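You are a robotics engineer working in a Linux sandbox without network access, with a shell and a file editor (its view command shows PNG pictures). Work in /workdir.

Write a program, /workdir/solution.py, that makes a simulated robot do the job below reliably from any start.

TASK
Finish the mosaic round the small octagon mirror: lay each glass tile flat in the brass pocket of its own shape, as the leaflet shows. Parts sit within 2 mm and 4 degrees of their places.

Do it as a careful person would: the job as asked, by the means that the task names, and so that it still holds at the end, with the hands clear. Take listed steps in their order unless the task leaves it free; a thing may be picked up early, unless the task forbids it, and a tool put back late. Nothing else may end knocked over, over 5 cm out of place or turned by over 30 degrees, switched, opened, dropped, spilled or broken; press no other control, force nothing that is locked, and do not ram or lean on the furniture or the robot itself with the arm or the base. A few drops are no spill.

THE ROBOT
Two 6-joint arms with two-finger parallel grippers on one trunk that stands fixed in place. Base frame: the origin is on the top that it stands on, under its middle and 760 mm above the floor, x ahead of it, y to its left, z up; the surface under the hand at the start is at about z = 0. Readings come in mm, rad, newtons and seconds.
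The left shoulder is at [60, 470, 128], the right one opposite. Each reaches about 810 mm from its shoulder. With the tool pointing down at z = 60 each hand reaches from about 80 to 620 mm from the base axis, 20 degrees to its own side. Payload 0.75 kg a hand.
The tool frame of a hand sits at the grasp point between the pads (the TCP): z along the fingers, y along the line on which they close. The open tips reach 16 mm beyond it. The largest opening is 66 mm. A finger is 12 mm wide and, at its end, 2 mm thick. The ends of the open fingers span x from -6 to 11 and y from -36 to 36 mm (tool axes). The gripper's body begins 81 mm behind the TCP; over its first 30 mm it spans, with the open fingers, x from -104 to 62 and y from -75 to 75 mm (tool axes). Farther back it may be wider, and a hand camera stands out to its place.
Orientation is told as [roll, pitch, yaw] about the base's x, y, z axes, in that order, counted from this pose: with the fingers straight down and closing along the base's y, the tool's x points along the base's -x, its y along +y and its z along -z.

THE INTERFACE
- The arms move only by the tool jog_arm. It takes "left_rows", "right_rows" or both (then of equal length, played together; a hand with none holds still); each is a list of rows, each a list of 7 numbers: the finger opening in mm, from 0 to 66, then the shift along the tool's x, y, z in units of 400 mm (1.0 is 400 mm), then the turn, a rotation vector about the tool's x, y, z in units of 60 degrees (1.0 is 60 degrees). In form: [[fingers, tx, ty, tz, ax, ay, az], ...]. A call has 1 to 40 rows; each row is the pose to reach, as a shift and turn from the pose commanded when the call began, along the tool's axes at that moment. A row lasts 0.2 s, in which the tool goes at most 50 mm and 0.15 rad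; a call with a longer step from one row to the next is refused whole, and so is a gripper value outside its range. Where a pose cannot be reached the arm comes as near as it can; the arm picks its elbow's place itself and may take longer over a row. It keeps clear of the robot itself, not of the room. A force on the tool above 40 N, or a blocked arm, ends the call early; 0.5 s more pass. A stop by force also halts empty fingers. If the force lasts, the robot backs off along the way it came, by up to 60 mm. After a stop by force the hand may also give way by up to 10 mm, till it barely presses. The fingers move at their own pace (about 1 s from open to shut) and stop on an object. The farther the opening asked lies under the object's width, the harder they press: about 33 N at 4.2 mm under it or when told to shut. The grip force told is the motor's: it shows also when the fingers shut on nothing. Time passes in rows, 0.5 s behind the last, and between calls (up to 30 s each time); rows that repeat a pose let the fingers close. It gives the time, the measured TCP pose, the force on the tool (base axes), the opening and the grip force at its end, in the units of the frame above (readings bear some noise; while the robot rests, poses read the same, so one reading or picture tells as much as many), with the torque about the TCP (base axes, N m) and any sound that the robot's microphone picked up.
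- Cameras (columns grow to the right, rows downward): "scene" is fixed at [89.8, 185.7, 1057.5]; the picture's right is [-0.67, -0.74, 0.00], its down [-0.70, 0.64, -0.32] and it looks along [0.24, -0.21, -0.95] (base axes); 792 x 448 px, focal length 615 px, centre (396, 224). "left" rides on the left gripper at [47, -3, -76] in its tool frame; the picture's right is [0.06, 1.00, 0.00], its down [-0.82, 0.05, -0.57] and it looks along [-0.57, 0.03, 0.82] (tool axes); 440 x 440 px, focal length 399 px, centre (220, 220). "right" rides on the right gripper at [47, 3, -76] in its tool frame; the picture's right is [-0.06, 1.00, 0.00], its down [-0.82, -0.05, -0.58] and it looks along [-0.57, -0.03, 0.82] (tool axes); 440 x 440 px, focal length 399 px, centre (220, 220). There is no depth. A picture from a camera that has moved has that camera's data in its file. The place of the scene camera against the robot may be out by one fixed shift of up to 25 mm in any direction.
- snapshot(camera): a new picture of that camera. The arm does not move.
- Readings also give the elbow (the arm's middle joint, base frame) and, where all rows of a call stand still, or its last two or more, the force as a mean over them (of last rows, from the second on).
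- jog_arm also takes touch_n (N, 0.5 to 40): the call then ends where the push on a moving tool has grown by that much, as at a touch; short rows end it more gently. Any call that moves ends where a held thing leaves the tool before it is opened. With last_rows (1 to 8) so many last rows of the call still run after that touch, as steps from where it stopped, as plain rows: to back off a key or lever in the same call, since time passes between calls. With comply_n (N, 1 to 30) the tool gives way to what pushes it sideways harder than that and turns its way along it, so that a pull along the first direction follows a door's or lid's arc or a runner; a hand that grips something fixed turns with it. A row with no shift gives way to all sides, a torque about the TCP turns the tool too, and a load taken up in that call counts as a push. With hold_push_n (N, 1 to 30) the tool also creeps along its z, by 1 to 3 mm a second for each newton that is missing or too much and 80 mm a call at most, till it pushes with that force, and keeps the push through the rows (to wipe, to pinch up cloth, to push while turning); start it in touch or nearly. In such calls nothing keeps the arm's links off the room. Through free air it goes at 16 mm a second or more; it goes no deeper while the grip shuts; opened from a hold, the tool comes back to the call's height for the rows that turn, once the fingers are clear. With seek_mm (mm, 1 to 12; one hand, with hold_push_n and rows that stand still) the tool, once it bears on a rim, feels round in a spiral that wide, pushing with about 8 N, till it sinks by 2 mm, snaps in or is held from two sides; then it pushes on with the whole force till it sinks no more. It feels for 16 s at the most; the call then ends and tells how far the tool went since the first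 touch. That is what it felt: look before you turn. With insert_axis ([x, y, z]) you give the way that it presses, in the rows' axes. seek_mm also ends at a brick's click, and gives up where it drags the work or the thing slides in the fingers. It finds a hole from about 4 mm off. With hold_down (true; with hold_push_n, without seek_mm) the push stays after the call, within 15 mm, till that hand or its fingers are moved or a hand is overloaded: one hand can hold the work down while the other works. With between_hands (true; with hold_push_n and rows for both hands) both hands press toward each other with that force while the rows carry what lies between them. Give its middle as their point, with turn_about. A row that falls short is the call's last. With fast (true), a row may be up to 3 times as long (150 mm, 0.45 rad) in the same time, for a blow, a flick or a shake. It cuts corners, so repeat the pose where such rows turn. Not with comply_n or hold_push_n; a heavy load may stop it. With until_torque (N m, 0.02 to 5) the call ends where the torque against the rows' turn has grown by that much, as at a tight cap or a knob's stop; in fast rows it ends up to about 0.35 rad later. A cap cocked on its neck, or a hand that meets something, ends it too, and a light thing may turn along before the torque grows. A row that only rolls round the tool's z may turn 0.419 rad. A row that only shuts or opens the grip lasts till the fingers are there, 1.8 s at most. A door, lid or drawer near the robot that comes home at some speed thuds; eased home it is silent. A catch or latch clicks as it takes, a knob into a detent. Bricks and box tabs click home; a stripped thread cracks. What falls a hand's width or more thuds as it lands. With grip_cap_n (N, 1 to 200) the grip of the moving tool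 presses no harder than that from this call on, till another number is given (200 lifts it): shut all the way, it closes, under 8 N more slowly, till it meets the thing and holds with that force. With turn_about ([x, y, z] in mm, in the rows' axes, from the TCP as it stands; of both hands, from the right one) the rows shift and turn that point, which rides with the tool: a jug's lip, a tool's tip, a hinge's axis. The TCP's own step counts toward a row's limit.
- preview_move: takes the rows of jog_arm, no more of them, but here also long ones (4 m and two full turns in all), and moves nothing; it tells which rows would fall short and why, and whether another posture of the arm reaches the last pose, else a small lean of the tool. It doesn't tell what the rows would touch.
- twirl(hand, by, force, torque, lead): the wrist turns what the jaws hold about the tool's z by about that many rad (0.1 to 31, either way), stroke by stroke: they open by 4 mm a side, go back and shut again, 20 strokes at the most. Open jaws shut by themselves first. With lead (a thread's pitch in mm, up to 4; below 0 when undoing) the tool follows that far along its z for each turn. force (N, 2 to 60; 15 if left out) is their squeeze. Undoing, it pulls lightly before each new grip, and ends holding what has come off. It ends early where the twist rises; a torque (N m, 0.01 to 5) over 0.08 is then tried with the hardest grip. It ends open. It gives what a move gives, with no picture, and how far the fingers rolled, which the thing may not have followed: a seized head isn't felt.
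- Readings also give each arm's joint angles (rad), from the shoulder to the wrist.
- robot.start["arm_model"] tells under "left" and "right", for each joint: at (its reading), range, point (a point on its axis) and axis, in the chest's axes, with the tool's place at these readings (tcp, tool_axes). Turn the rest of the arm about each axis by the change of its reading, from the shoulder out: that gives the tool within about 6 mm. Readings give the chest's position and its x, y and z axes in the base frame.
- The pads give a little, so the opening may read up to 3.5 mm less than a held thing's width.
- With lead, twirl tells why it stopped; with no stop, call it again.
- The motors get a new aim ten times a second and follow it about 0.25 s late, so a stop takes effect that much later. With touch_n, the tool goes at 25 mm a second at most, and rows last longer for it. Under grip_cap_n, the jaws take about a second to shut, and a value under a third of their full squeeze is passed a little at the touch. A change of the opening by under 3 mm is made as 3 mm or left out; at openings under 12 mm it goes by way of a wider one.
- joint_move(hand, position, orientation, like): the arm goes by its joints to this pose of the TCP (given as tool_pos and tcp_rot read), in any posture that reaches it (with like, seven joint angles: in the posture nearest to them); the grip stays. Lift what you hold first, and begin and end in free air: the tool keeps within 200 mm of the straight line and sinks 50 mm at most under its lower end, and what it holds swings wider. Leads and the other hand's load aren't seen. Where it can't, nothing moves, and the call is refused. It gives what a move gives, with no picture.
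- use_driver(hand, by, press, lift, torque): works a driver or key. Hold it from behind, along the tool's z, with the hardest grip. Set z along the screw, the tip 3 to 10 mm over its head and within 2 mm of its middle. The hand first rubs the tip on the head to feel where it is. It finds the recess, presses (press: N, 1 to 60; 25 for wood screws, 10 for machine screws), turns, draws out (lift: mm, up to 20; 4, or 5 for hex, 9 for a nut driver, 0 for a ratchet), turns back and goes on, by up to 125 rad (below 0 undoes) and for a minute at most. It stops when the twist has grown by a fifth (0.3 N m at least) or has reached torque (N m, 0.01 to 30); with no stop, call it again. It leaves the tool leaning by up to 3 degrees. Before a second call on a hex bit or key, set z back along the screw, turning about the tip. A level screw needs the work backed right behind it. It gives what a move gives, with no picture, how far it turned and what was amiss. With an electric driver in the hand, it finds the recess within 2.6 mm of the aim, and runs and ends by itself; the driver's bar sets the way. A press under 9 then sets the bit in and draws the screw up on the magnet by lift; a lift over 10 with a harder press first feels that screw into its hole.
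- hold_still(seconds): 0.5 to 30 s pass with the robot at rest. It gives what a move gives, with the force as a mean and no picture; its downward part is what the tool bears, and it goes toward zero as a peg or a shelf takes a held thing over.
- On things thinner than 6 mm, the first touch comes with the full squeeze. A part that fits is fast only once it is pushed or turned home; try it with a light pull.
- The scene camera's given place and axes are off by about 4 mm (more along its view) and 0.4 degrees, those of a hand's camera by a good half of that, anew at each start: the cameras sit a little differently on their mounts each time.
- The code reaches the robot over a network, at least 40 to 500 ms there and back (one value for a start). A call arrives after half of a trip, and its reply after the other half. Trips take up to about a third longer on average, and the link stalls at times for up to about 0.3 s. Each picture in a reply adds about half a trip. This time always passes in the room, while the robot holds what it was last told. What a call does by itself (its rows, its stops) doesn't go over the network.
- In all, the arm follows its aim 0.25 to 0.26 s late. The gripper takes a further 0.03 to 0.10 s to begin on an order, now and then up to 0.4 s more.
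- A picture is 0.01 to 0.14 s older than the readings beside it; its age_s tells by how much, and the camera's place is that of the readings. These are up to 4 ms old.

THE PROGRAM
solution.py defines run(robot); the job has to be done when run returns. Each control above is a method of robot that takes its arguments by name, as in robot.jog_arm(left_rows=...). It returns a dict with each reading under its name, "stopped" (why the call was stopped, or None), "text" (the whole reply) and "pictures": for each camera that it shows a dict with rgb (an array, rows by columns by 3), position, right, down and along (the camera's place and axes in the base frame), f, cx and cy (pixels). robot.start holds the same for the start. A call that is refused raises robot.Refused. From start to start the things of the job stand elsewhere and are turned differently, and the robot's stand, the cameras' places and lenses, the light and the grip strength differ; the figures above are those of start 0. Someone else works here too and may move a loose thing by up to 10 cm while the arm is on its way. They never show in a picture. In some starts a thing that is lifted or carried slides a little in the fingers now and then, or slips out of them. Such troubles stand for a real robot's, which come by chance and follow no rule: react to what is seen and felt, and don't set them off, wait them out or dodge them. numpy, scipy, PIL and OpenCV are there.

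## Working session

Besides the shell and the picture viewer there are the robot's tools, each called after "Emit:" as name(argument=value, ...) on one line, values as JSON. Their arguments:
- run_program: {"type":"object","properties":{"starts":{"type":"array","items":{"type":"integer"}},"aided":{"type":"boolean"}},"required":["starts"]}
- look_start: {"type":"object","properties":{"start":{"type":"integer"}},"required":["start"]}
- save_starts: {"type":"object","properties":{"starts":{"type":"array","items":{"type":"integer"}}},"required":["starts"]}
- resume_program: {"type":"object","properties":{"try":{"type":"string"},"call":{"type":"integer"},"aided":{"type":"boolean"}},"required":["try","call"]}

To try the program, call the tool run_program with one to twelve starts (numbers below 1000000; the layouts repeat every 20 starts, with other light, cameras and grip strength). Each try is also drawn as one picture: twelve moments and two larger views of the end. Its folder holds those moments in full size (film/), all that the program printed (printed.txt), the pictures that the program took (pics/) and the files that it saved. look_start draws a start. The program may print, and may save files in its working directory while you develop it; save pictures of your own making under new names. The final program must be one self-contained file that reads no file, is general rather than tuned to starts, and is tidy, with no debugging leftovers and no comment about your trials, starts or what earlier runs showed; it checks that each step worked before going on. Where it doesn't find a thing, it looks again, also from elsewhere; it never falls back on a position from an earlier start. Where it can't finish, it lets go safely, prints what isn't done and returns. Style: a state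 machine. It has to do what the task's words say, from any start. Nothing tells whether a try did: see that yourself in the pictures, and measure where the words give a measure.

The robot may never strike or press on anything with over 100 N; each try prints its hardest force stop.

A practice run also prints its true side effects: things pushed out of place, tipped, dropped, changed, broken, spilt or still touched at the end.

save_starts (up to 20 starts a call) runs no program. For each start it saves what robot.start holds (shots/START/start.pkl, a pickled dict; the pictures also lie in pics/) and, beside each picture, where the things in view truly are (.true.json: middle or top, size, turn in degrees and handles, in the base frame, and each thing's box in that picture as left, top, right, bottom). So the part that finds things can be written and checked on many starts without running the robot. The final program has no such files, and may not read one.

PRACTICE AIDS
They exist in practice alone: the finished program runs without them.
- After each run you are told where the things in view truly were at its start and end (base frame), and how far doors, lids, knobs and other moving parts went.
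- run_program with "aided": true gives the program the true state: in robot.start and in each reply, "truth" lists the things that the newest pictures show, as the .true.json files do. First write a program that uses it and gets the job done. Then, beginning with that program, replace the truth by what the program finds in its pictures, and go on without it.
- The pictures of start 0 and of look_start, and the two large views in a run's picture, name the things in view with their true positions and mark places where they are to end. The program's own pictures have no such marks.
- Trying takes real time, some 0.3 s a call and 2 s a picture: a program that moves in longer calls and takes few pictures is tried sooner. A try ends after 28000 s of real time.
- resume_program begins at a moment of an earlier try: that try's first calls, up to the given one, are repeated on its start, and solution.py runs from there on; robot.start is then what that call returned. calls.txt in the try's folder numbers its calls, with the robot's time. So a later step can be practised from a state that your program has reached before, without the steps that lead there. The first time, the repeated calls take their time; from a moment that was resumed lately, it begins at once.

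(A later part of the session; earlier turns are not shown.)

View /workdir/v/a.png

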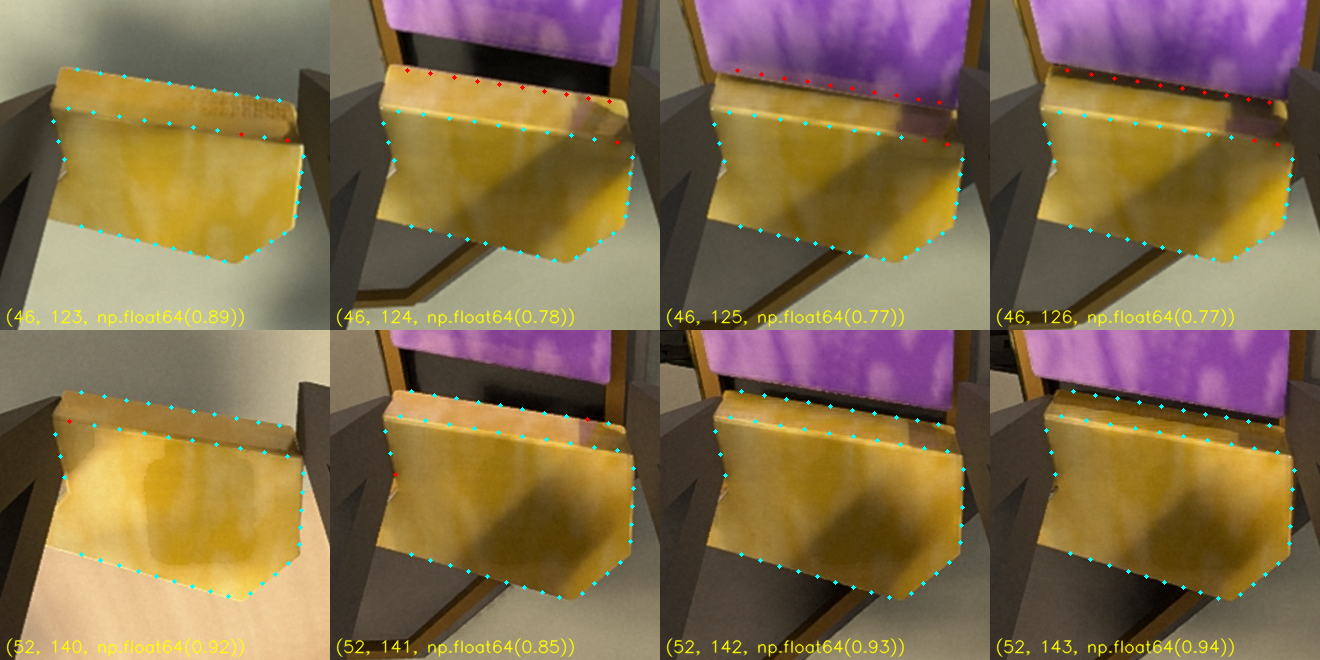

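```bash
cd /workdir && cat mk.sh && wc src/*.py && cat src/a_base.py src/b_arm.py
```

```text
#!/bin/bash
cd /workdir; cat src/*.py "$@" > solution.py; python -c "import ast;ast.parse(open('solution.py').read())"
  181   822  6416 src/a_base.py
  187   918  8310 src/b_arm.py
  282  1621 13368 src/c_view.py
  173  1168  9207 src/d_tiles.py
  165  1053  8427 src/e_room.py
   81   492  3807 src/f_plan.py
  386  1813 16347 src/g_job.py
 1455  7887 65882 total
"""Lay the glass tiles into the brass pockets round the octagon mirror.

The hand cameras find the brass frame, which also serves to calibrate both arms.
A state machine then takes the tiles in the leaflet's order: find, grasp, measure
in the hand, carry, insert, inspect. Lengths are mm, angles rad, and
poses are 4 x 4 matrices in the base frame unless said otherwise.
"""
import enum
import itertools
from dataclasses import dataclass

import cv2
import numpy as np
from numpy.linalg import inv, norm
from scipy.optimize import least_squares
from scipy.spatial.transform import Rotation

# ---------------------------------------------------------------- geometry

X, Y, Z = np.eye(3)
DEG = np.pi / 180


def pose(position=(0, 0, 0), turn=(0, 0, 0)):
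    """The pose with this position and rotation vector."""
    matrix = np.eye(4)
    matrix[:3, :3] = cv2.Rodrigues(np.array(turn, float))[0]
    matrix[:3, 3] = position
    return matrix


def turned(turn, about=(0, 0, 0)):
    """The motion that turns by a rotation vector about a point."""
    return pose(about, turn) @ pose(np.negative(about))


def parts(matrix):
    """A pose's position and rotation vector as six numbers."""
    return np.r_[matrix[:3, 3], Rotation.from_matrix(matrix[:3, :3]).as_rotvec()]


def apply(matrix, points):
    return np.asarray(points) @ matrix[:3, :3].T + matrix[:3, 3]


def raised(matrix, height):
    return pose(Z * height) @ matrix


def unit(vectors):
    return vectors / np.maximum(norm(vectors, axis=-1, keepdims=True), 1e-9)


def heading(angle):
    return np.array([np.cos(angle), np.sin(angle), 0])


def yaw_of(matrix):
    return np.arctan2(matrix[1, 0] - matrix[0, 1], matrix[0, 0] + matrix[1, 1])


def tilt_of(matrix):
    return np.arccos(np.clip(abs(matrix[2, 2]), 0, 1))


def wrapped(angle):
    return (angle + np.pi) % (2 * np.pi) - np.pi


# ---------------------------------------------------------------- the kit
# The frame's own axes: origin in its middle on top of the brass, x to the hanger.

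INNER_RIM = (55.0, 58.0)
OUTER_RIM = (102.0, 106.0)
FRAME_APOTHEM = 112.0
HANGER = (120, 0, -6)
FRAME_HEIGHT = 18.5
BOARD_HEIGHT = 9.0
POCKET_DEPTH = 4.5
DIVIDER_WIDTH = 3.0
PLAY = 0.7
THICKNESS = 13.0
BEVEL = 0.6
GRIP_WIDTH = OUTER_RIM[0] - INNER_RIM[1] - 2 * PLAY

# Bearings at which each divider meets the middle of the inner and of the outer rim.
DIVIDERS = DEG * np.array([
    (7.59, 14.14), (44.24, 37.81), (75.63, 82.13), (103.03, 101.93),
    (141.74, 148.17), (173.26, 169.97), (191.90, 195.09), (232.40, 225.85),
    (261.70, 268.16), (306.26, 300.87), (327.86, 330.04), (367.59, 374.14)])
COLOURS = ("purple", "white", "green", "blue", "yellow", "purple",
           "teal", "green", "blue", "yellow", "teal")
LEAFLET_ORDER = (10, 9, 8, 2, 1, 0, 5, 4, 3, 7, 6)


def side_at(bearing):
    """The number of the octagon's side that lies at this bearing."""
    return round(bearing / (45 * DEG))


def on_octagon(bearing, apothem):
    return heading(bearing) * apothem / np.cos(bearing - side_at(bearing) * 45 * DEG)


def octagon(apothem, first=0, last=8):
    """An octagon's corners between two of its sides, anticlockwise."""
    return [on_octagon((side + 0.5) * 45 * DEG, apothem) for side in range(first, last)]


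def pocket_rim(number, rim, inset):
    """A pocket's corners along the inner (0) or outer (1) rim, anticlockwise."""
    apothem = (INNER_RIM[1] + inset, OUTER_RIM[0] - inset)[rim]
    ends, sides = [], []
    for bearings, sign in ((DIVIDERS[number], 1), (DIVIDERS[number + 1], -1)):
        foot = on_octagon(bearings[0], np.mean(INNER_RIM))
        along = unit(on_octagon(bearings[1], np.mean(OUTER_RIM)) - foot)
        foot = foot + sign * (DIVIDER_WIDTH / 2 + inset) * np.cross(Z, along)
        sides.append(side_at(bearings[rim]))
        outward = heading(sides[-1] * 45 * DEG)
        ends.append(foot + along * (apothem - foot @ outward) / (along @ outward))
    return [ends[0], *octagon(apothem, *sides), ends[1]]


def pocket_outline(number, inset=0.0):
    return np.array(pocket_rim(number, 1, inset) + pocket_rim(number, 0, inset)[::-1])


def edges_of(outline):
    return np.stack([outline, np.roll(outline, -1, axis=0)], axis=1)


def cut_up(edges, length, margin):
    """Cut edges into pieces of about this length, leaving out their ends."""
    pieces = []
    for start, end in edges:
        size = norm(end - start)
        count = max(1, round((size - 2 * margin) / length))
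        stops = start + np.linspace(margin, size - margin, count + 1)[:, None] * unit(end - start)
        pieces += zip(stops[:-1], stops[1:])
    return np.array(pieces)


# Seen from above, the brass lies to the left of each of these pieces.
BRASS_EDGES = cut_up(np.concatenate(
    [edges_of(pocket_outline(number)[::-1]) for number in range(len(COLOURS))]
    + [edges_of(np.array(octagon(OUTER_RIM[1])))]), 5.0, 1.5)


class Tile:
    """A tile's shape (origin in the middle of its top) and what is known of it."""

    def __init__(self, number):
        self.number = number
        self.colour = COLOURS[number]
        self.name = f"{self.colour} tile {number + 1}"
        outline = pocket_outline(number, PLAY)
        moments = cv2.moments(outline[:, :2].astype(np.float32))
        middle = np.array([moments["m10"], moments["m01"], 0]) / moments["m00"]
        self.seat = pose(middle + Z * (THICKNESS - POCKET_DEPTH))
        self.top = outline - middle
        self.corners = np.concatenate([self.top, self.top - Z * THICKNESS])
        self.pieces = cut_up(edges_of(self.top - Z * BEVEL), 4.0, 1.0)
        self.grips = [pose(-middle) @ grip for grip in self.grip_sites()]
        self.pose = None
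        self.seated = False
        self.attempts = 0

    def grip_sites(self):
        """Poses midway between parallel edges, with y pointing to the outer edge."""
        inner = pocket_rim(self.number, 0, PLAY)
        edges = [inner] if len(inner) == 2 else [inner[1::-1], inner[1:]]
        for start, end in edges:
            length, along = norm(end - start), unit(end - start)
            if length < 12.5:
                continue
            reach = length / 2 if len(inner) == 2 else np.clip(length / 2, 9, 11)
            outward = np.cross(Z, along) * np.sign(np.cross(Z, along) @ start)
            yield pose(start + along * reach + outward * GRIP_WIDTH / 2,
                       Z * np.arctan2(-outward[0], outward[1]))


# ---------------------------------------------------------------- the arms

DOWNWARD = turned(Y * np.pi)
FINGERTIPS = np.array([2.5, 0.0, 16.0])
OPEN = 66.0
SHUT = 0.0
ROW_SHIFT = 30.0
ROW_TURN = 0.125

# How far each joint rests from its aim under its load, and through friction.
SAG = np.array([0.0, 0.020, 0.008, 0.0, -0.001, 0.0])
FRICTION = np.array([0.0015, 0.015, 0.010, 0.005, 0.0055, 0.004])


class Interrupted(Exception):
    """A move did not run to its end."""


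class Arm:
    """Moves one arm to true poses, making up for joint offsets, sag and friction."""

    def __init__(self, robot, side):
        self.robot, self.side = robot, side
        model = robot.start["arm_model"][side]
        _, shoulder, _, elbow, _, wrist, _ = np.array(model["point"])
        self.sense = np.sign(model["axis"][0][2])
        self.shoulder = shoulder + robot.start["chest position"]
        self.upper, self.fore = norm(elbow - shoulder), norm(wrist - elbow)
        self.hand = norm(model["tcp"] - wrist)
        ahead = (elbow - shoulder) @ heading(self.sense * model["at"][0])
        self.crook = np.arctan2(ahead, (elbow - shoulder)[2]) - model["at"][1]
        self.offsets = np.zeros(6)
        self.footing = np.eye(4)
        self.trim = np.zeros((3, 6))
        self.opening = OPEN
        self.read(robot.start)
        self.told_mount = inv(self.told) @ camera_pose(robot.start["pictures"][side])
        self.mount = self.told_mount
        self.board_colour = np.full(3, 150.0)
        self.forget_aim()

    def forward(self, joints):
        """The tool's pose at these joint angles, as the robot itself reckons it."""
        waist, shoulder, elbow, roll, pitch, twist = joints
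        base = pose(self.shoulder, Z * self.sense * waist)
        upper = apply(turned(Y * (shoulder + self.crook)), Z * self.upper)
        return (base @ pose(upper, Y * (shoulder + elbow))
                @ pose(Z * self.fore, Z * self.sense * roll) @ turned(Y * pitch)
                @ pose(Z * self.hand, Z * self.sense * twist))

    def inverse(self, tool):
        """The joint angles for a pose of the tool; a stretched arm if it is too far."""
        wrist = apply(tool, -Z * self.hand) - self.shoulder
        waist = np.arctan2(wrist[1], wrist[0])
        cosine = (wrist @ wrist - self.upper ** 2 - self.fore ** 2) / (2 * self.upper * self.fore)
        bend = np.arccos(np.clip(cosine, -1, 1))
        lean = (np.arctan2(norm(wrist[:2]), wrist[2])
                - np.arctan2(self.fore * np.sin(bend), self.upper + self.fore * np.cos(bend)))
        rest = inv(turned(Z * waist) @ turned(Y * (lean + bend))) @ tool
        return np.array([self.sense * waist, lean - self.crook, bend + self.crook,
                         self.sense * np.arctan2(rest[1, 2], rest[0, 2]),
                         np.arccos(np.clip(rest[2, 2], -1, 1)),
                         self.sense * np.arctan2(rest[2, 1], -rest[2, 0])])

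    def true_pose(self, joints):
        return self.footing @ self.forward(joints + self.offsets)

    def joints_for(self, tool):
        return self.inverse(inv(self.footing) @ tool) - self.offsets

    def spare(self, tool):
        """How many rad the joints have to spare at a pose; below zero it is out of reach."""
        _, _, elbow, roll, pitch, twist = self.joints_for(tool)
        return min(elbow - 0.44, 2.85 - elbow, 1.3 - abs(roll), pitch - 0.3,
                   2.1 - pitch, 2.95 - abs(twist))

    def read(self, reply):
        turn = Rotation.from_euler("xyz", reply[f"{self.side}_tcp_rot"]).as_rotvec()
        self.told = pose(reply[f"{self.side}_tool_pos"], turn) @ DOWNWARD
        self.width = reply[f"{self.side}_grip_width"]

    @property
    def joints(self):
        return self.inverse(self.told)

    @property
    def tool(self):
        return self.true_pose(self.joints)

    @property
    def grips_tile(self):
        return self.opening == SHUT and abs(self.width - GRIP_WIDTH) < 4

    def look(self):
        picture = self.robot.snapshot(camera=self.side)["pictures"][self.side]
        self.told = camera_pose(picture) @ inv(self.told_mount)
        return View(self, picture)

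    def forget_aim(self):
        """Take the measured pose for the commanded one, as the robot does at a stop."""
        self.aim = self.told
        self.aim_known = False

    def renew_aim(self):
        """In free air, command the present pose outright, so that the aim is known."""
        if self.aim_known:
            return
        self.aim = self.forward(self.joints - SAG)
        angles = Rotation.from_matrix((self.aim @ DOWNWARD)[:3, :3]).as_euler("xyz")
        try:
            self.read(self.robot.joint_move(
                hand=self.side, position=self.aim[:3, 3].tolist(), orientation=angles.tolist(),
                like=np.insert(self.inverse(self.aim), 2, 0).tolist()))
            self.aim_known = True
        except self.robot.Refused:
            self.forget_aim()

    def jog(self, steps):
        """Play motions from the commanded pose as the rows of one call."""
        scale = np.repeat([400, 60 * DEG], 3)
        rows = [[float(self.opening), *(parts(step) / scale).tolist()] for step in steps]
        try:
            reply = self.robot.jog_arm(**{f"{self.side}_rows": rows})
        except self.robot.Refused as refusal:
            raise Interrupted(str(refusal)) from refusal
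        self.read(reply)
        self.aim = self.aim @ steps[-1]
        trouble = reply["stopped"] or next(
            (key for key in reply if key.startswith(f"{self.side} hand")), None)
        if trouble:
            self.forget_aim()
            raise Interrupted(trouble)

    def grip(self, opening):
        self.opening = opening
        self.jog([np.eye(4)] * 2)

    def line(self, start, goal, shift=ROW_SHIFT, turn=ROW_TURN):
        """Poses along a straight way that eases to its end and keeps the wrist in range."""
        first, last = self.joints_for(start), self.joints_for(goal)
        between = [self.forward(joints) for joints in np.linspace(first, last, 9)]
        turning = 8 * max(norm(parts(inv(a) @ b)[3:]) for a, b in zip(between, between[1:]))
        count = int(max(norm((goal - start)[:3, 3]) / shift, turning / turn)) + 1
        poses = []
        for share in np.r_[np.arange(0.7, count), count] / count:
            tool = self.true_pose(first + share * (last - first))
            tool[:3, 3] = (start + share * (goal - start))[:3, 3]
            poses.append(tool)
        return poses

    def follow(self, poses, learning=0.0):
        """Go through the poses, aiming ahead in each joint by its friction."""
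        last, way, aims = self.joints, np.zeros(6, int), [self.aim]
        for tool in poses:
            joints = self.joints_for(tool)
            moves = abs(joints - last) > 0.001
            way = np.where(moves, np.sign(joints - last), way).astype(int)
            last = np.where(moves, joints, last)
            lead = FRICTION * way - SAG + self.trim[way, range(6)]
            aim = self.forward(joints + lead)
            step = parts(inv(aims[-1]) @ aim)
            count = int(max(norm(step[:3]) / 48, norm(step[3:]) / 0.147)) + 1
            aims += [aims[-1] @ pose(*np.split(step * (i + 1) / count, 2)) for i in range(count)]
        aims = aims[1:] + aims[-1:]
        while aims:
            steps = [inv(self.aim) @ aim for aim in aims[:40]]
            steps = list(itertools.takewhile(lambda step: norm(parts(step)[3:]) < 2.9, steps))
            self.jog(steps)
            aims = aims[len(steps):]
        miss = np.clip(self.joints_for(poses[-1]) - self.joints, -0.008, 0.008)
        self.trim[way, range(6)] += learning * miss * abs(way)
        self.trim = np.clip(self.trim, -0.012, 0.012)

    def move(self, *goals, shift=ROW_SHIFT):
        """Go through free air, by straight ways from goal to goal."""
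        starts = (self.tool, *goals)
        self.follow([tool for start, goal in zip(starts, goals)
                     for tool in self.line(start, goal, shift)], learning=0.2)

    def settle(self, goal, tolerance):
        """Correct the remaining error, a few times at the most."""
        for _ in range(3):
            if norm((self.tool - goal)[:3, 3]) < tolerance:
                break
            self.follow([goal], learning=0.4)
```

```bash
cd /workdir && cat src/c_view.py src/d_tiles.py
```

```text
# ---------------------------------------------------------------- pictures

# A finger's corners in the tool's axes, with y counted from its pad.
FINGER = np.array([(8.2, 1.6, 16.7), (7.3, -0.2, 15.2), (-1.4, 0, 15.9), (-22.5, 5.9, -43),
                   (18, 26, -35), (-22.5, 45, -50)])
FINGER_OUTLINE = FINGER[[[4, 0], [1, 2], [2, 3]]]


def camera_pose(picture):
    axes = np.transpose([picture["right"], picture["down"], picture["along"]])
    return pose(picture["position"], Rotation.from_matrix(axes).as_rotvec())


def disc(radius):
    return cv2.getStructuringElement(cv2.MORPH_ELLIPSE, (2 * radius + 1,) * 2)


def sample(image, pixels):
    """The image's values at sub-pixel places."""
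    grid = pixels.reshape(len(pixels), -1, 2).astype(np.float32)
    values = cv2.remap(image, grid, None, cv2.INTER_LINEAR, borderMode=cv2.BORDER_REPLICATE)
    return values.reshape(pixels.shape[:-1] + image.shape[2:])


class View:
    """A hand camera's picture, with the state of the arm when it was taken."""

    def __init__(self, arm, picture):
        self.arm = arm
        self.rgb = np.ascontiguousarray(picture["rgb"], np.uint8)
        self.focal = picture["f"]
        self.centre = np.array([picture["cx"], picture["cy"]]) - 0.5
        self.size = np.array(self.rgb.shape[1::-1])
        self.joints = arm.joints
        self.width = arm.width
        self.locate()

    def locate(self):
        """Work out the camera's pose and the fingers' mask by the present calibration."""
        self.tool = self.arm.true_pose(self.joints)
        self.camera = self.tool @ self.arm.mount
        mask = self.blank()
        for side in (-1, 1):
            corners = apply(self.tool, (FINGER + Y * self.width / 2) * (1, side, 1))
            cv2.fillConvexPoly(mask, cv2.convexHull(self.project(corners).astype(np.int32)), 1)
        self.fingers = cv2.dilate(mask, disc(6 if self.arm.offsets.any() else 14))

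    def blank(self):
        return np.zeros(self.rgb.shape[:2], np.uint8)

    def balanced(self):
        """The picture in units of the board's colour."""
        return (self.rgb / self.arm.board_colour).astype(np.float32)

    def project(self, points):
        local = (points - self.camera[:3, 3]) @ self.camera[:3, :3]
        return local[..., :2] / np.maximum(local[..., 2:], 5) * self.focal + self.centre

    def point_at(self, pixels, height):
        """Where the rays through these pixels meet a level plane."""
        rays = ((pixels - self.centre) / self.focal) @ self.camera[:3, :2].T + self.camera[:3, 2]
        drop = (height - self.camera[2, 3]) / np.minimum(rays[..., 2:], -0.05)
        return self.camera[:3, 3] + rays * drop

    def holds(self, pixels):
        return ((pixels > 3) & (pixels < self.size - 4)).all(axis=-1)

    def shows(self, pixels, hidden=None):
        """Which pixels lie in the picture and are not hidden."""
        mask = self.fingers if hidden is None else self.fingers | hidden
        column, row = np.moveaxis(np.clip(pixels, 0, self.size - 1).astype(int), -1, 0)
        return self.holds(pixels) & (mask[row, column] == 0)

    def sees(self, points):
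        """Which points are in view; the fingers never hide what lies between them."""
        pixels = self.project(points)
        between = abs(apply(inv(self.tool), points)[..., 1]) < self.width / 2 + 2
        return self.shows(pixels) | between & self.holds(pixels)

    def cover(self, placings, margin=0):
        """The mask of what these (tile, pose) pairs cover."""
        mask = self.blank()
        for tile, place in placings:
            top, foot = np.split(self.project(apply(place, tile.corners)).round().astype(np.int32), 2)
            for face in (top, *np.concatenate([edges_of(top), edges_of(foot)[:, ::-1]], axis=1)):
                cv2.fillPoly(mask, [face], 1)
        return cv2.dilate(mask, disc(margin))

    def scan(self, image, pieces, reach):
        """Sample the image across projected edge pieces.

        Gives the pieces' middles and normals, the offsets tried, and for each of these
        the image's values to the left and to the right.
        """
        start, end = np.moveaxis(self.project(pieces), 1, 0)
        normals = unit(end - start)[:, ::-1] * (1, -1)
        offsets = np.arange(-reach - 1.5, reach + 1.6, 0.5)
        along = start[:, None] + np.linspace(0, 1, 7)[:, None] * (end - start)[:, None]
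        grid = along[:, :, None] + offsets[:, None] * normals[:, None, None]
        profiles = sample(image, grid).mean(axis=1)
        return (start + end) / 2, normals, offsets[2:-2], profiles[:, 4:], profiles[:, :-4]


@dataclass
class Matches:
    """Points on a thing's edges (its own axes) and the lines where a view shows them."""
    view: View
    points: np.ndarray
    pixels: np.ndarray
    normals: np.ndarray
    weights: np.ndarray

    def misses(self, place):
        seen = self.view.project(apply(place, self.points))
        return ((seen - self.pixels) * self.normals).sum(axis=1)

    def hits(self, place, tolerance):
        """How many of the points are borne out by the picture."""
        return (self.weights * (abs(self.misses(place)) < tolerance)).sum()


def best_peaks(strength, offsets, merit=1.0):
    """Each row's best peak, nearer ones being preferred: its offset and height."""
    middle = strength[:, 1:-1]
    peaks = (strength * merit)[:, 1:-1] * ((middle >= strength[:, :-2]) & (middle >= strength[:, 2:]))
    index = (peaks * np.exp(-(offsets[1:-1] / offsets[-1]) ** 2)).argmax(axis=1)
    rows = np.arange(len(strength))
    before, peak, after = (strength[rows, index + i] for i in range(3))
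    fine = np.clip((before - after) / np.minimum(2 * (before + after) - 4 * peak, -1e-6), -1, 1)
    return offsets[index + 1] + fine * (offsets[1] - offsets[0]), peaks[rows, index]


def slopes(function, place):
    """A function's value at a pose, and its slopes for small motions of that pose."""
    value = function(place)
    nudged = [function(place @ pose(step[:3], step[3:])) for step in np.eye(6) * 1e-4]
    return value, (np.array(nudged) - value).T / 1e-4


def adjust(place, matches, tolerance, doubt):
    """Fit a pose to matches, robustly; doubt(pose) gives prior residuals in sigmas."""
    weights = np.concatenate([match.weights for match in matches]) / (0.5 * tolerance) ** 2
    for _ in range(2):
        miss, slope = slopes(lambda p: np.concatenate([m.misses(p) for m in matches]), place)
        prior, prior_slope = slopes(doubt, place)
        weighted = slope.T * weights / (1 + (miss / tolerance) ** 2) ** 2
        step = -np.linalg.solve(weighted @ slope + prior_slope.T @ prior_slope,
                                weighted @ miss + prior_slope.T @ prior)
        place = place @ pose(step[:3], step[3:])
    return place


def near(expected, sigmas):
    """A prior that holds a pose near this one: three sigmas in mm, three in degrees."""
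    back, scale = inv(expected), np.multiply(sigmas, [1, 1, 1, DEG, DEG, DEG])
    return lambda place: parts(back @ place) / scale


# ---------------------------------------------------------------- seeing the frame


def brass_image(view):
    """An image in which brass is bright, whether it glares or lies in shadow."""
    red, _, blue = cv2.split(view.rgb.astype(np.float32))
    return np.sqrt(np.maximum(red - 0.5 * np.minimum(blue, 100), 0) + 10)


def match_frame(view, image, place, reach, hidden=None):
    pieces = BRASS_EDGES[view.shows(view.project(apply(place, BRASS_EDGES)), hidden).all(axis=1)]
    if len(pieces) < 12:
        return None
    middles, normals, offsets, left, right = view.scan(image, apply(place, pieces), reach)
    offset, height = best_peaks(np.maximum(left - right, 0), offsets)
    return Matches(view, pieces.mean(axis=1), middles + normals * offset[:, None], normals,
                   np.clip(2 * height - 0.6, 0, 1))


def fit_frame(views, guess, sigmas, reaches, placings=()):
    """Fit the brass edges that no tile hides; gives the pose, the hits and the edges in view."""
    layers = [(view, brass_image(view), view.cover(placings, 3)) for view in views]
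    place = guess
    for reach in reaches:
        matches = [match for view, image, hidden in layers
                   if (match := match_frame(view, image, place, reach, hidden))]
        if not matches:
            return guess, 0, 0
        place = adjust(place, matches, reach / 2.5, near(guess, sigmas))
    return place, sum(m.hits(place, 1.2) for m in matches), sum(len(m.points) for m in matches)


def spot_frame(view, yaws, scales=(1.0,)):
    """Search a view for the pattern of brass strips; gives a score and a rough pose."""
    cell, cells, stamp = 3.0, 170, 90
    middle = view.point_at(view.centre - (0, 30), BOARD_HEIGHT + FRAME_HEIGHT)
    spread = (np.arange(cells) - (cells - 1) / 2) * cell
    pixels = view.project(middle + spread[:, None] * X + spread[:, None, None] * Y)
    plan = sample(cv2.GaussianBlur(brass_image(view), (0, 0), 1.2), pixels)
    strips = np.minimum(cv2.morphologyEx(plan, cv2.MORPH_TOPHAT, disc(2)), 3)
    strips = cv2.GaussianBlur(strips, (0, 0), 0.8) - cv2.GaussianBlur(strips, (0, 0), 3)
    strips *= view.shows(pixels)
    found = []
    for yaw, scale in itertools.product(yaws, scales):
        spots = apply(turned(Z * yaw), BRASS_EDGES.mean(axis=1)) * scale / cell + stamp / 2
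        pattern = np.zeros((stamp, stamp), np.float32)
        np.add.at(pattern, (spots[:, 1].astype(int), spots[:, 0].astype(int)), 1)
        _, score, _, corner = cv2.minMaxLoc(cv2.matchTemplate(strips, pattern, cv2.TM_CCORR))
        centre = middle + np.r_[np.subtract(corner, (cells - stamp) / 2) * cell, 0]
        eye = view.camera[:3, 3]
        found.append((score, pose(eye + (centre - eye) / scale, Z * yaw)))
    return max(found, key=lambda entry: entry[0])


def measure_frame(view, guess):
    """The frame's pose by this view alone, or None if too few edges bear it out."""
    place, hits, edges = fit_frame([view], guess, (30, 30, 30, 8, 8, 8), (12, 10, 7, 5, 3, 2.5, 2.5))
    return place if hits > max(110, 0.55 * edges) else None


def board_colour(views, frame):
    """The colour in which these views show the board round the frame."""
    ring = apply(frame, [heading(angle) * (FRAME_APOTHEM + 28) - Z * FRAME_HEIGHT
                         for angle in np.arange(0, 360, 3) * DEG])
    colours = [sample(view.rgb, view.project(ring))[view.shows(view.project(ring))] for view in views]
    return np.median(np.concatenate(colours), axis=0)


def mount_by_fingers(views):
    """The camera's place on the hand, from the fingers' outline in an arm's views."""
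    view = views[0]
    image = -np.log(np.mean([other.rgb.mean(axis=2) for other in views], axis=0, dtype=np.float32) + 10)
    outline = FINGER_OUTLINE + Y * view.width / 2
    pieces = cut_up(np.concatenate([outline, outline[:, ::-1] * (1, -1, 1)]), 3.0, 1.0)
    tool = view.tool
    for reach in (20, 14, 8, 4, 3):
        shown = pieces[(view.project(apply(tool, pieces)) // view.size == 0).all(axis=(1, 2))]
        middles, normals, offsets, left, right = view.scan(image, apply(tool, shown), reach)
        offset, height = best_peaks(np.maximum(left - right, 0), offsets)
        matches = Matches(view, shown.mean(axis=1), middles + normals * offset[:, None], normals,
                          np.clip(5 * height, 0, 1))
        tool = adjust(tool, [matches], reach / 2, near(view.tool, (3, 3, 3, 0.05, 0.05, 0.05)))
    return inv(tool) @ view.camera


def calibrate(arms, sightings):
    """Find each arm's joint offsets, camera mount and footing from views of the frame.

    A sighting is a view and the frame's pose in that camera's axes. Gives the frame's
    pose and the typical error that is left.
    """
    first, seen = sightings[0]
    rough = first.camera @ seen
    level = pose([*rough[:2, 3], BOARD_HEIGHT + FRAME_HEIGHT], Z * yaw_of(rough))
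    tips = [apply(inv(mount_by_fingers([view for view, _ in sightings if view.arm is arm])), FINGERTIPS)
            for arm in arms]
    per_arm = np.r_[DEG * np.array([1.5, 0.5, 0.5, 4, 2, 3]),
                    2, 2, 2, [0.2 * DEG] * 3, 4, 4, 1, 0.4 * DEG, 0.4 * DEG, 0]
    sigmas = np.r_[50, 50, 0.3, 10 * DEG, np.tile(per_arm, len(arms))]
    noise = np.array([0.25, 0.25, 0.4, 0.15 * DEG, 0.15 * DEG, 0.1 * DEG])

    def unpack(unknowns):
        values = unknowns * sigmas
        for arm, own in zip(arms, np.split(values[4:], len(arms))):
            arm.offsets = own[:6]
            arm.mount = arm.told_mount @ pose(own[6:9], own[9:12])
            arm.footing = pose(own[12:15]) @ turned(own[15:], arm.shoulder)
        return level @ pose(values[:3], Z * values[3])

    def errors(unknowns):
        back = inv(unpack(unknowns))
        return np.array([parts(back @ view.arm.true_pose(view.joints) @ view.arm.mount @ frame)
                         for view, frame in sightings])

    def residuals(unknowns):
        misses = (errors(unknowns) / noise).ravel()
        at_tips = [(apply(inv(arm.mount), FINGERTIPS) - tip) / 0.4 for arm, tip in zip(arms, tips)]
        misses = np.concatenate([misses, *at_tips])
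        return np.r_[misses / (1 + (misses / 3) ** 2) ** 0.25, unknowns]

    best = least_squares(residuals, np.zeros(len(sigmas)), max_nfev=40).x
    return unpack(best), np.median(norm(errors(best)[:, :3], axis=1))


# ---------------------------------------------------------------- seeing the tiles

# Each colour's hue and its spread in degrees, and the saturation from which it counts.
HUES = {"yellow": (58, 22, 0.15), "green": (96, 25, 0.15), "teal": (185, 25, 0.22),
        "blue": (230, 20, 0.33), "purple": (267, 20, 0.22)}
LEVELS = (0.2, 0.3, 0.45, 0.65, 0.9)
BEARINGS = np.array([heading(angle)[:2] for angle in np.arange(0, 360, 10) * DEG])
ATTITUDES = np.array([
    (turned(lean) @ turned(Z * yaw * DEG))[:3, :3] for yaw in range(0, 360, 6)
    for lean in [np.zeros(3)] + [heading(2 * np.pi * (i + 0.5) / count) * tilt * DEG
                                 for tilt, count in ((13, 6), (26, 10), (40, 14), (55, 16))
                                 for i in range(count)]])


class Appearance:
    """How much each pixel of a view looks like a tile of one colour, or like glare on it."""

    def __init__(self, view, colour):
        self.view = view
        image = view.balanced()
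        smooth = cv2.GaussianBlur(image, (0, 0), 0.8) + 0.03
        clipped = view.rgb[..., 0] > 244
        smooth[clipped, 0] = smooth[clipped, :2].max(axis=1)
        hue, saturation, _ = cv2.split(cv2.cvtColor(smooth, cv2.COLOR_RGB2HSV))
        if colour in HUES:
            middle, spread, least = HUES[colour]
            self.tint = np.exp(-((hue - middle) / spread) ** 4) * np.clip(saturation / least - 0.5, 0, 1)
            red, green, blue = cv2.split(view.rgb.astype(np.float32))
            glare = np.maximum((np.minimum(red, blue) - 190) / 35, (np.minimum(red + 25, green) - 232) / 14)
            self.likeness = np.maximum(self.tint, glare.clip(0, 1))
        else:
            self.tint = self.likeness = image[..., 2] ** 2 / 4 * (saturation < 0.36)
        grey = image.mean(axis=2, keepdims=True)
        self.layers = np.dstack([image - 0.6 * grey, self.likeness])

    def blobs(self, hidden):
        """The outlines of patches of this colour that lie mostly in the clear."""
        for image, level in [(self.tint, 0.55)] + [(self.likeness, level) for level in LEVELS]:
            mask = ((image > level) & ((self.view.fingers | hidden) == 0)).astype(np.uint8)
            mask = cv2.morphologyEx(cv2.medianBlur(mask, 5), cv2.MORPH_OPEN, disc(5))
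            for contour in cv2.findContours(mask, cv2.RETR_LIST, cv2.CHAIN_APPROX_NONE)[0]:
                if not 700 < -cv2.contourArea(contour, oriented=True) < 50000:
                    continue
                tinted = self.tint[cv2.fillPoly(self.view.blank(), [contour], 1) > 0] > level
                outline = contour[:, 0].astype(float)
                beyond = outline + 3 * unit(outline - outline.mean(axis=0))
                if tinted.mean() > 0.15 and self.view.shows(beyond).mean() > 0.75:
                    yield outline

    def edges(self, tile, place, with_foot):
        """The visible pieces of a tile's edges, their worth, and which are on its outline."""
        view, top = self.view, tile.pieces
        foot = top - Z * (THICKNESS - 2 * BEVEL)
        outward = unit(np.cross(top[:, 1] - top[:, 0], Z))
        facing = (unit(apply(inv(place), view.camera[:3, 3]) - top[:, 0]) * outward).sum(axis=1)
        side_worth = np.where(facing > 0.25, 0.4, 0.1) * (facing > 0.02)
        worth = np.r_[np.where(side_worth, side_worth, 1), side_worth * with_foot]
        outer = np.r_[side_worth == 0, side_worth > 0]
        pieces = np.concatenate([top, foot])
        shown = view.sees(apply(place, pieces)).all(axis=1) & (worth > 0)
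        return pieces[shown], worth[shown], outer[shown]

    def match(self, tile, place, reach, with_foot):
        """Match a tile's edges; gives the matches and what they could weigh at best."""
        view = self.view
        pieces, worth, outer = self.edges(tile, place, with_foot)
        if len(pieces) < 12:
            return None
        middles, normals, offsets, inside, outside = view.scan(self.layers, apply(place, pieces), reach)
        usual = np.median(sample(self.likeness, view.project(apply(place, pieces[:, 0] * (0.7, 0.7, 0)))))
        within, beyond = (np.minimum(side[..., 3] / max(usual, 0.2), 1) for side in (inside, outside))
        merit = (0.03 + within) * (1 - 0.6 * beyond * outer[:, None])
        contrast = np.sqrt(norm((inside - outside)[..., :3], axis=2))
        offset, height = best_peaks(np.maximum(contrast - 0.1, 0), offsets, merit)
        return Matches(view, pieces.mean(axis=1), middles + normals * offset[:, None], normals,
                       worth * np.clip(height / 0.12 - 0.2, 0, 1)), worth.sum()


def guess_poses(view, outline, tile):
    """Rough poses in which a tile would give this outline, each with its misfit."""
    rays = np.c_[(outline - view.centre) / view.focal, np.ones(len(outline))] @ view.camera[:3, :3].T
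    ahead = unit(rays.mean(axis=0))
    across = unit(np.cross(view.camera[:3, 1], ahead))
    bearings = BEARINGS @ np.array([across, np.cross(ahead, across)])
    centring = BEARINGS @ np.linalg.pinv(BEARINGS)
    extent = ((rays / (rays @ ahead)[:, None]) @ bearings.T).max(axis=0)
    shape = extent - extent @ centring
    guesses = []
    for corners in (tile.top, tile.corners):
        extents = (bearings @ ATTITUDES @ corners.T).max(axis=2) - 0.4
        shapes = extents - extents @ centring
        distances = (shapes ** 2).sum(axis=1) / (shapes @ shape)
        shifts = (distances[:, None] * extent - extents) @ np.linalg.pinv(bearings, 1e-6).T
        positions = view.camera[:3, 3] + distances[:, None] * ahead + shifts
        excess = positions[:, 2] - np.clip(positions[:, 2], THICKNESS, 50)
        misfits = ((distances[:, None] * shape - shapes).std(axis=1) + (excess / (0.1 * distances)) ** 2
                   + 0.8 * np.arccos(ATTITUDES[:, 2, 2].clip(0, 1)) + 9 * (ATTITUDES[:, :, 2] @ ahead > -0.3))
        positions -= np.outer(excess / ahead[2], ahead)
        guesses += [(misfits[i], i, positions[i]) for i in np.argsort(misfits)[:20] if misfits[i] < 2.5]
    return [(misfit, np.block([[ATTITUDES[i], position[:, None]], [0, 0, 0, 1]]))
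            for misfit, i, position in guesses]


@dataclass
class Fit:
    """A tile's pose and the share of its edges that the pictures bear out."""
    pose: np.ndarray
    share: float


def fit_tile(tile, appearances, guess, doubt, reaches, with_foot=True):
    place = guess
    for reach in reaches:
        found = [entry for seen in appearances if (entry := seen.match(tile, place, reach, with_foot))]
        if not found:
            return Fit(guess, 0.0)
        matches, worths = zip(*found)
        place = adjust(place, matches, reach / 2.5, doubt)
    return Fit(place, sum(match.hits(place, 1.2) for match in matches) / (sum(worths) + 2))


def best_fit(fits):
    return max(fits, key=lambda fit: fit.share, default=Fit(None, 0.0))


def alike(first, second, distance, angle):
    change = inv(first) @ second
    return norm(change[:3, 3]) < distance and np.trace(change) - 2 > 2 * np.cos(angle)


def find_tile(tile, views, twins=()):
    """Search the views for a tile, leaving out the known places of others of its colour."""
    appearances = [Appearance(view, tile.colour) for view in views]
    guesses = [guess for seen in appearances for outline in seen.blobs(seen.view.cover(twins))
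               for guess in guess_poses(seen.view, outline, tile)]
    tried = [] if tile.pose is None else [tile.pose]
    for _, guess in sorted(guesses, key=lambda entry: entry[0]):
        if len(tried) < 16 and not any(alike(guess, other, 6, 20 * DEG) for other in tried):
            tried.append(guess)
    return best_fit(fit_tile(tile, appearances, guess, near(guess, (8, 8, 10, 12, 12, 10)),
                             (12, 8, 5, 3, 2.5)) for guess in tried)


def fit_in_hand(tile, view, hold):
    """Measure a held tile, which can slide and pitch between the pads; gives its hold."""
    to_pads = inv(hold) @ pose(FINGERTIPS)
    seen = [Appearance(view, tile.colour)]

    def attempt(slide, pitch, reaches):
        guess = view.tool @ pose(slide) @ turned(Y * pitch, FINGERTIPS) @ hold
        doubt = near(guess @ to_pads, (2, 0.8, 2, 0.6, 2, 0.8))
        return fit_tile(tile, seen, guess, lambda place: doubt(place @ to_pads), reaches)

    fit = attempt((0, 0, 0), 0, (12, 7, 4, 3, 2.5))
    if fit.share < 0.8:
        other = best_fit(attempt((x, 0, z), pitch * DEG, (14, 8, 4, 3, 2.5)) for x, z, pitch
                         in itertools.product((-5, 0, 5), (0, 3), (-16, -8, 0, 8, 16)))
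        fit = other if other.share > fit.share + 0.08 else fit
    return Fit(inv(view.tool) @ fit.pose, fit.share)


def fit_in_pocket(tile, views, seat):
    """Measure a tile that lies in or on its pocket."""
    seen = [Appearance(view, tile.colour) for view in views]
    return best_fit(fit_tile(tile, seen, raised(seat, height), near(seat, (3, 3, 3, 4, 4, 3)), reaches, False)
                    for height, reaches in ((0, (4, 3, 2.5)), (2, (12, 8, 5, 3, 2.5))))


def misplacement(tile, place, seat):
    """How far a tile's middle lies beside its seat, and its highest corner above it."""
    return norm((place - seat)[:2, 3]), (apply(place, tile.top) - apply(seat, tile.top))[:, 2].max()
```

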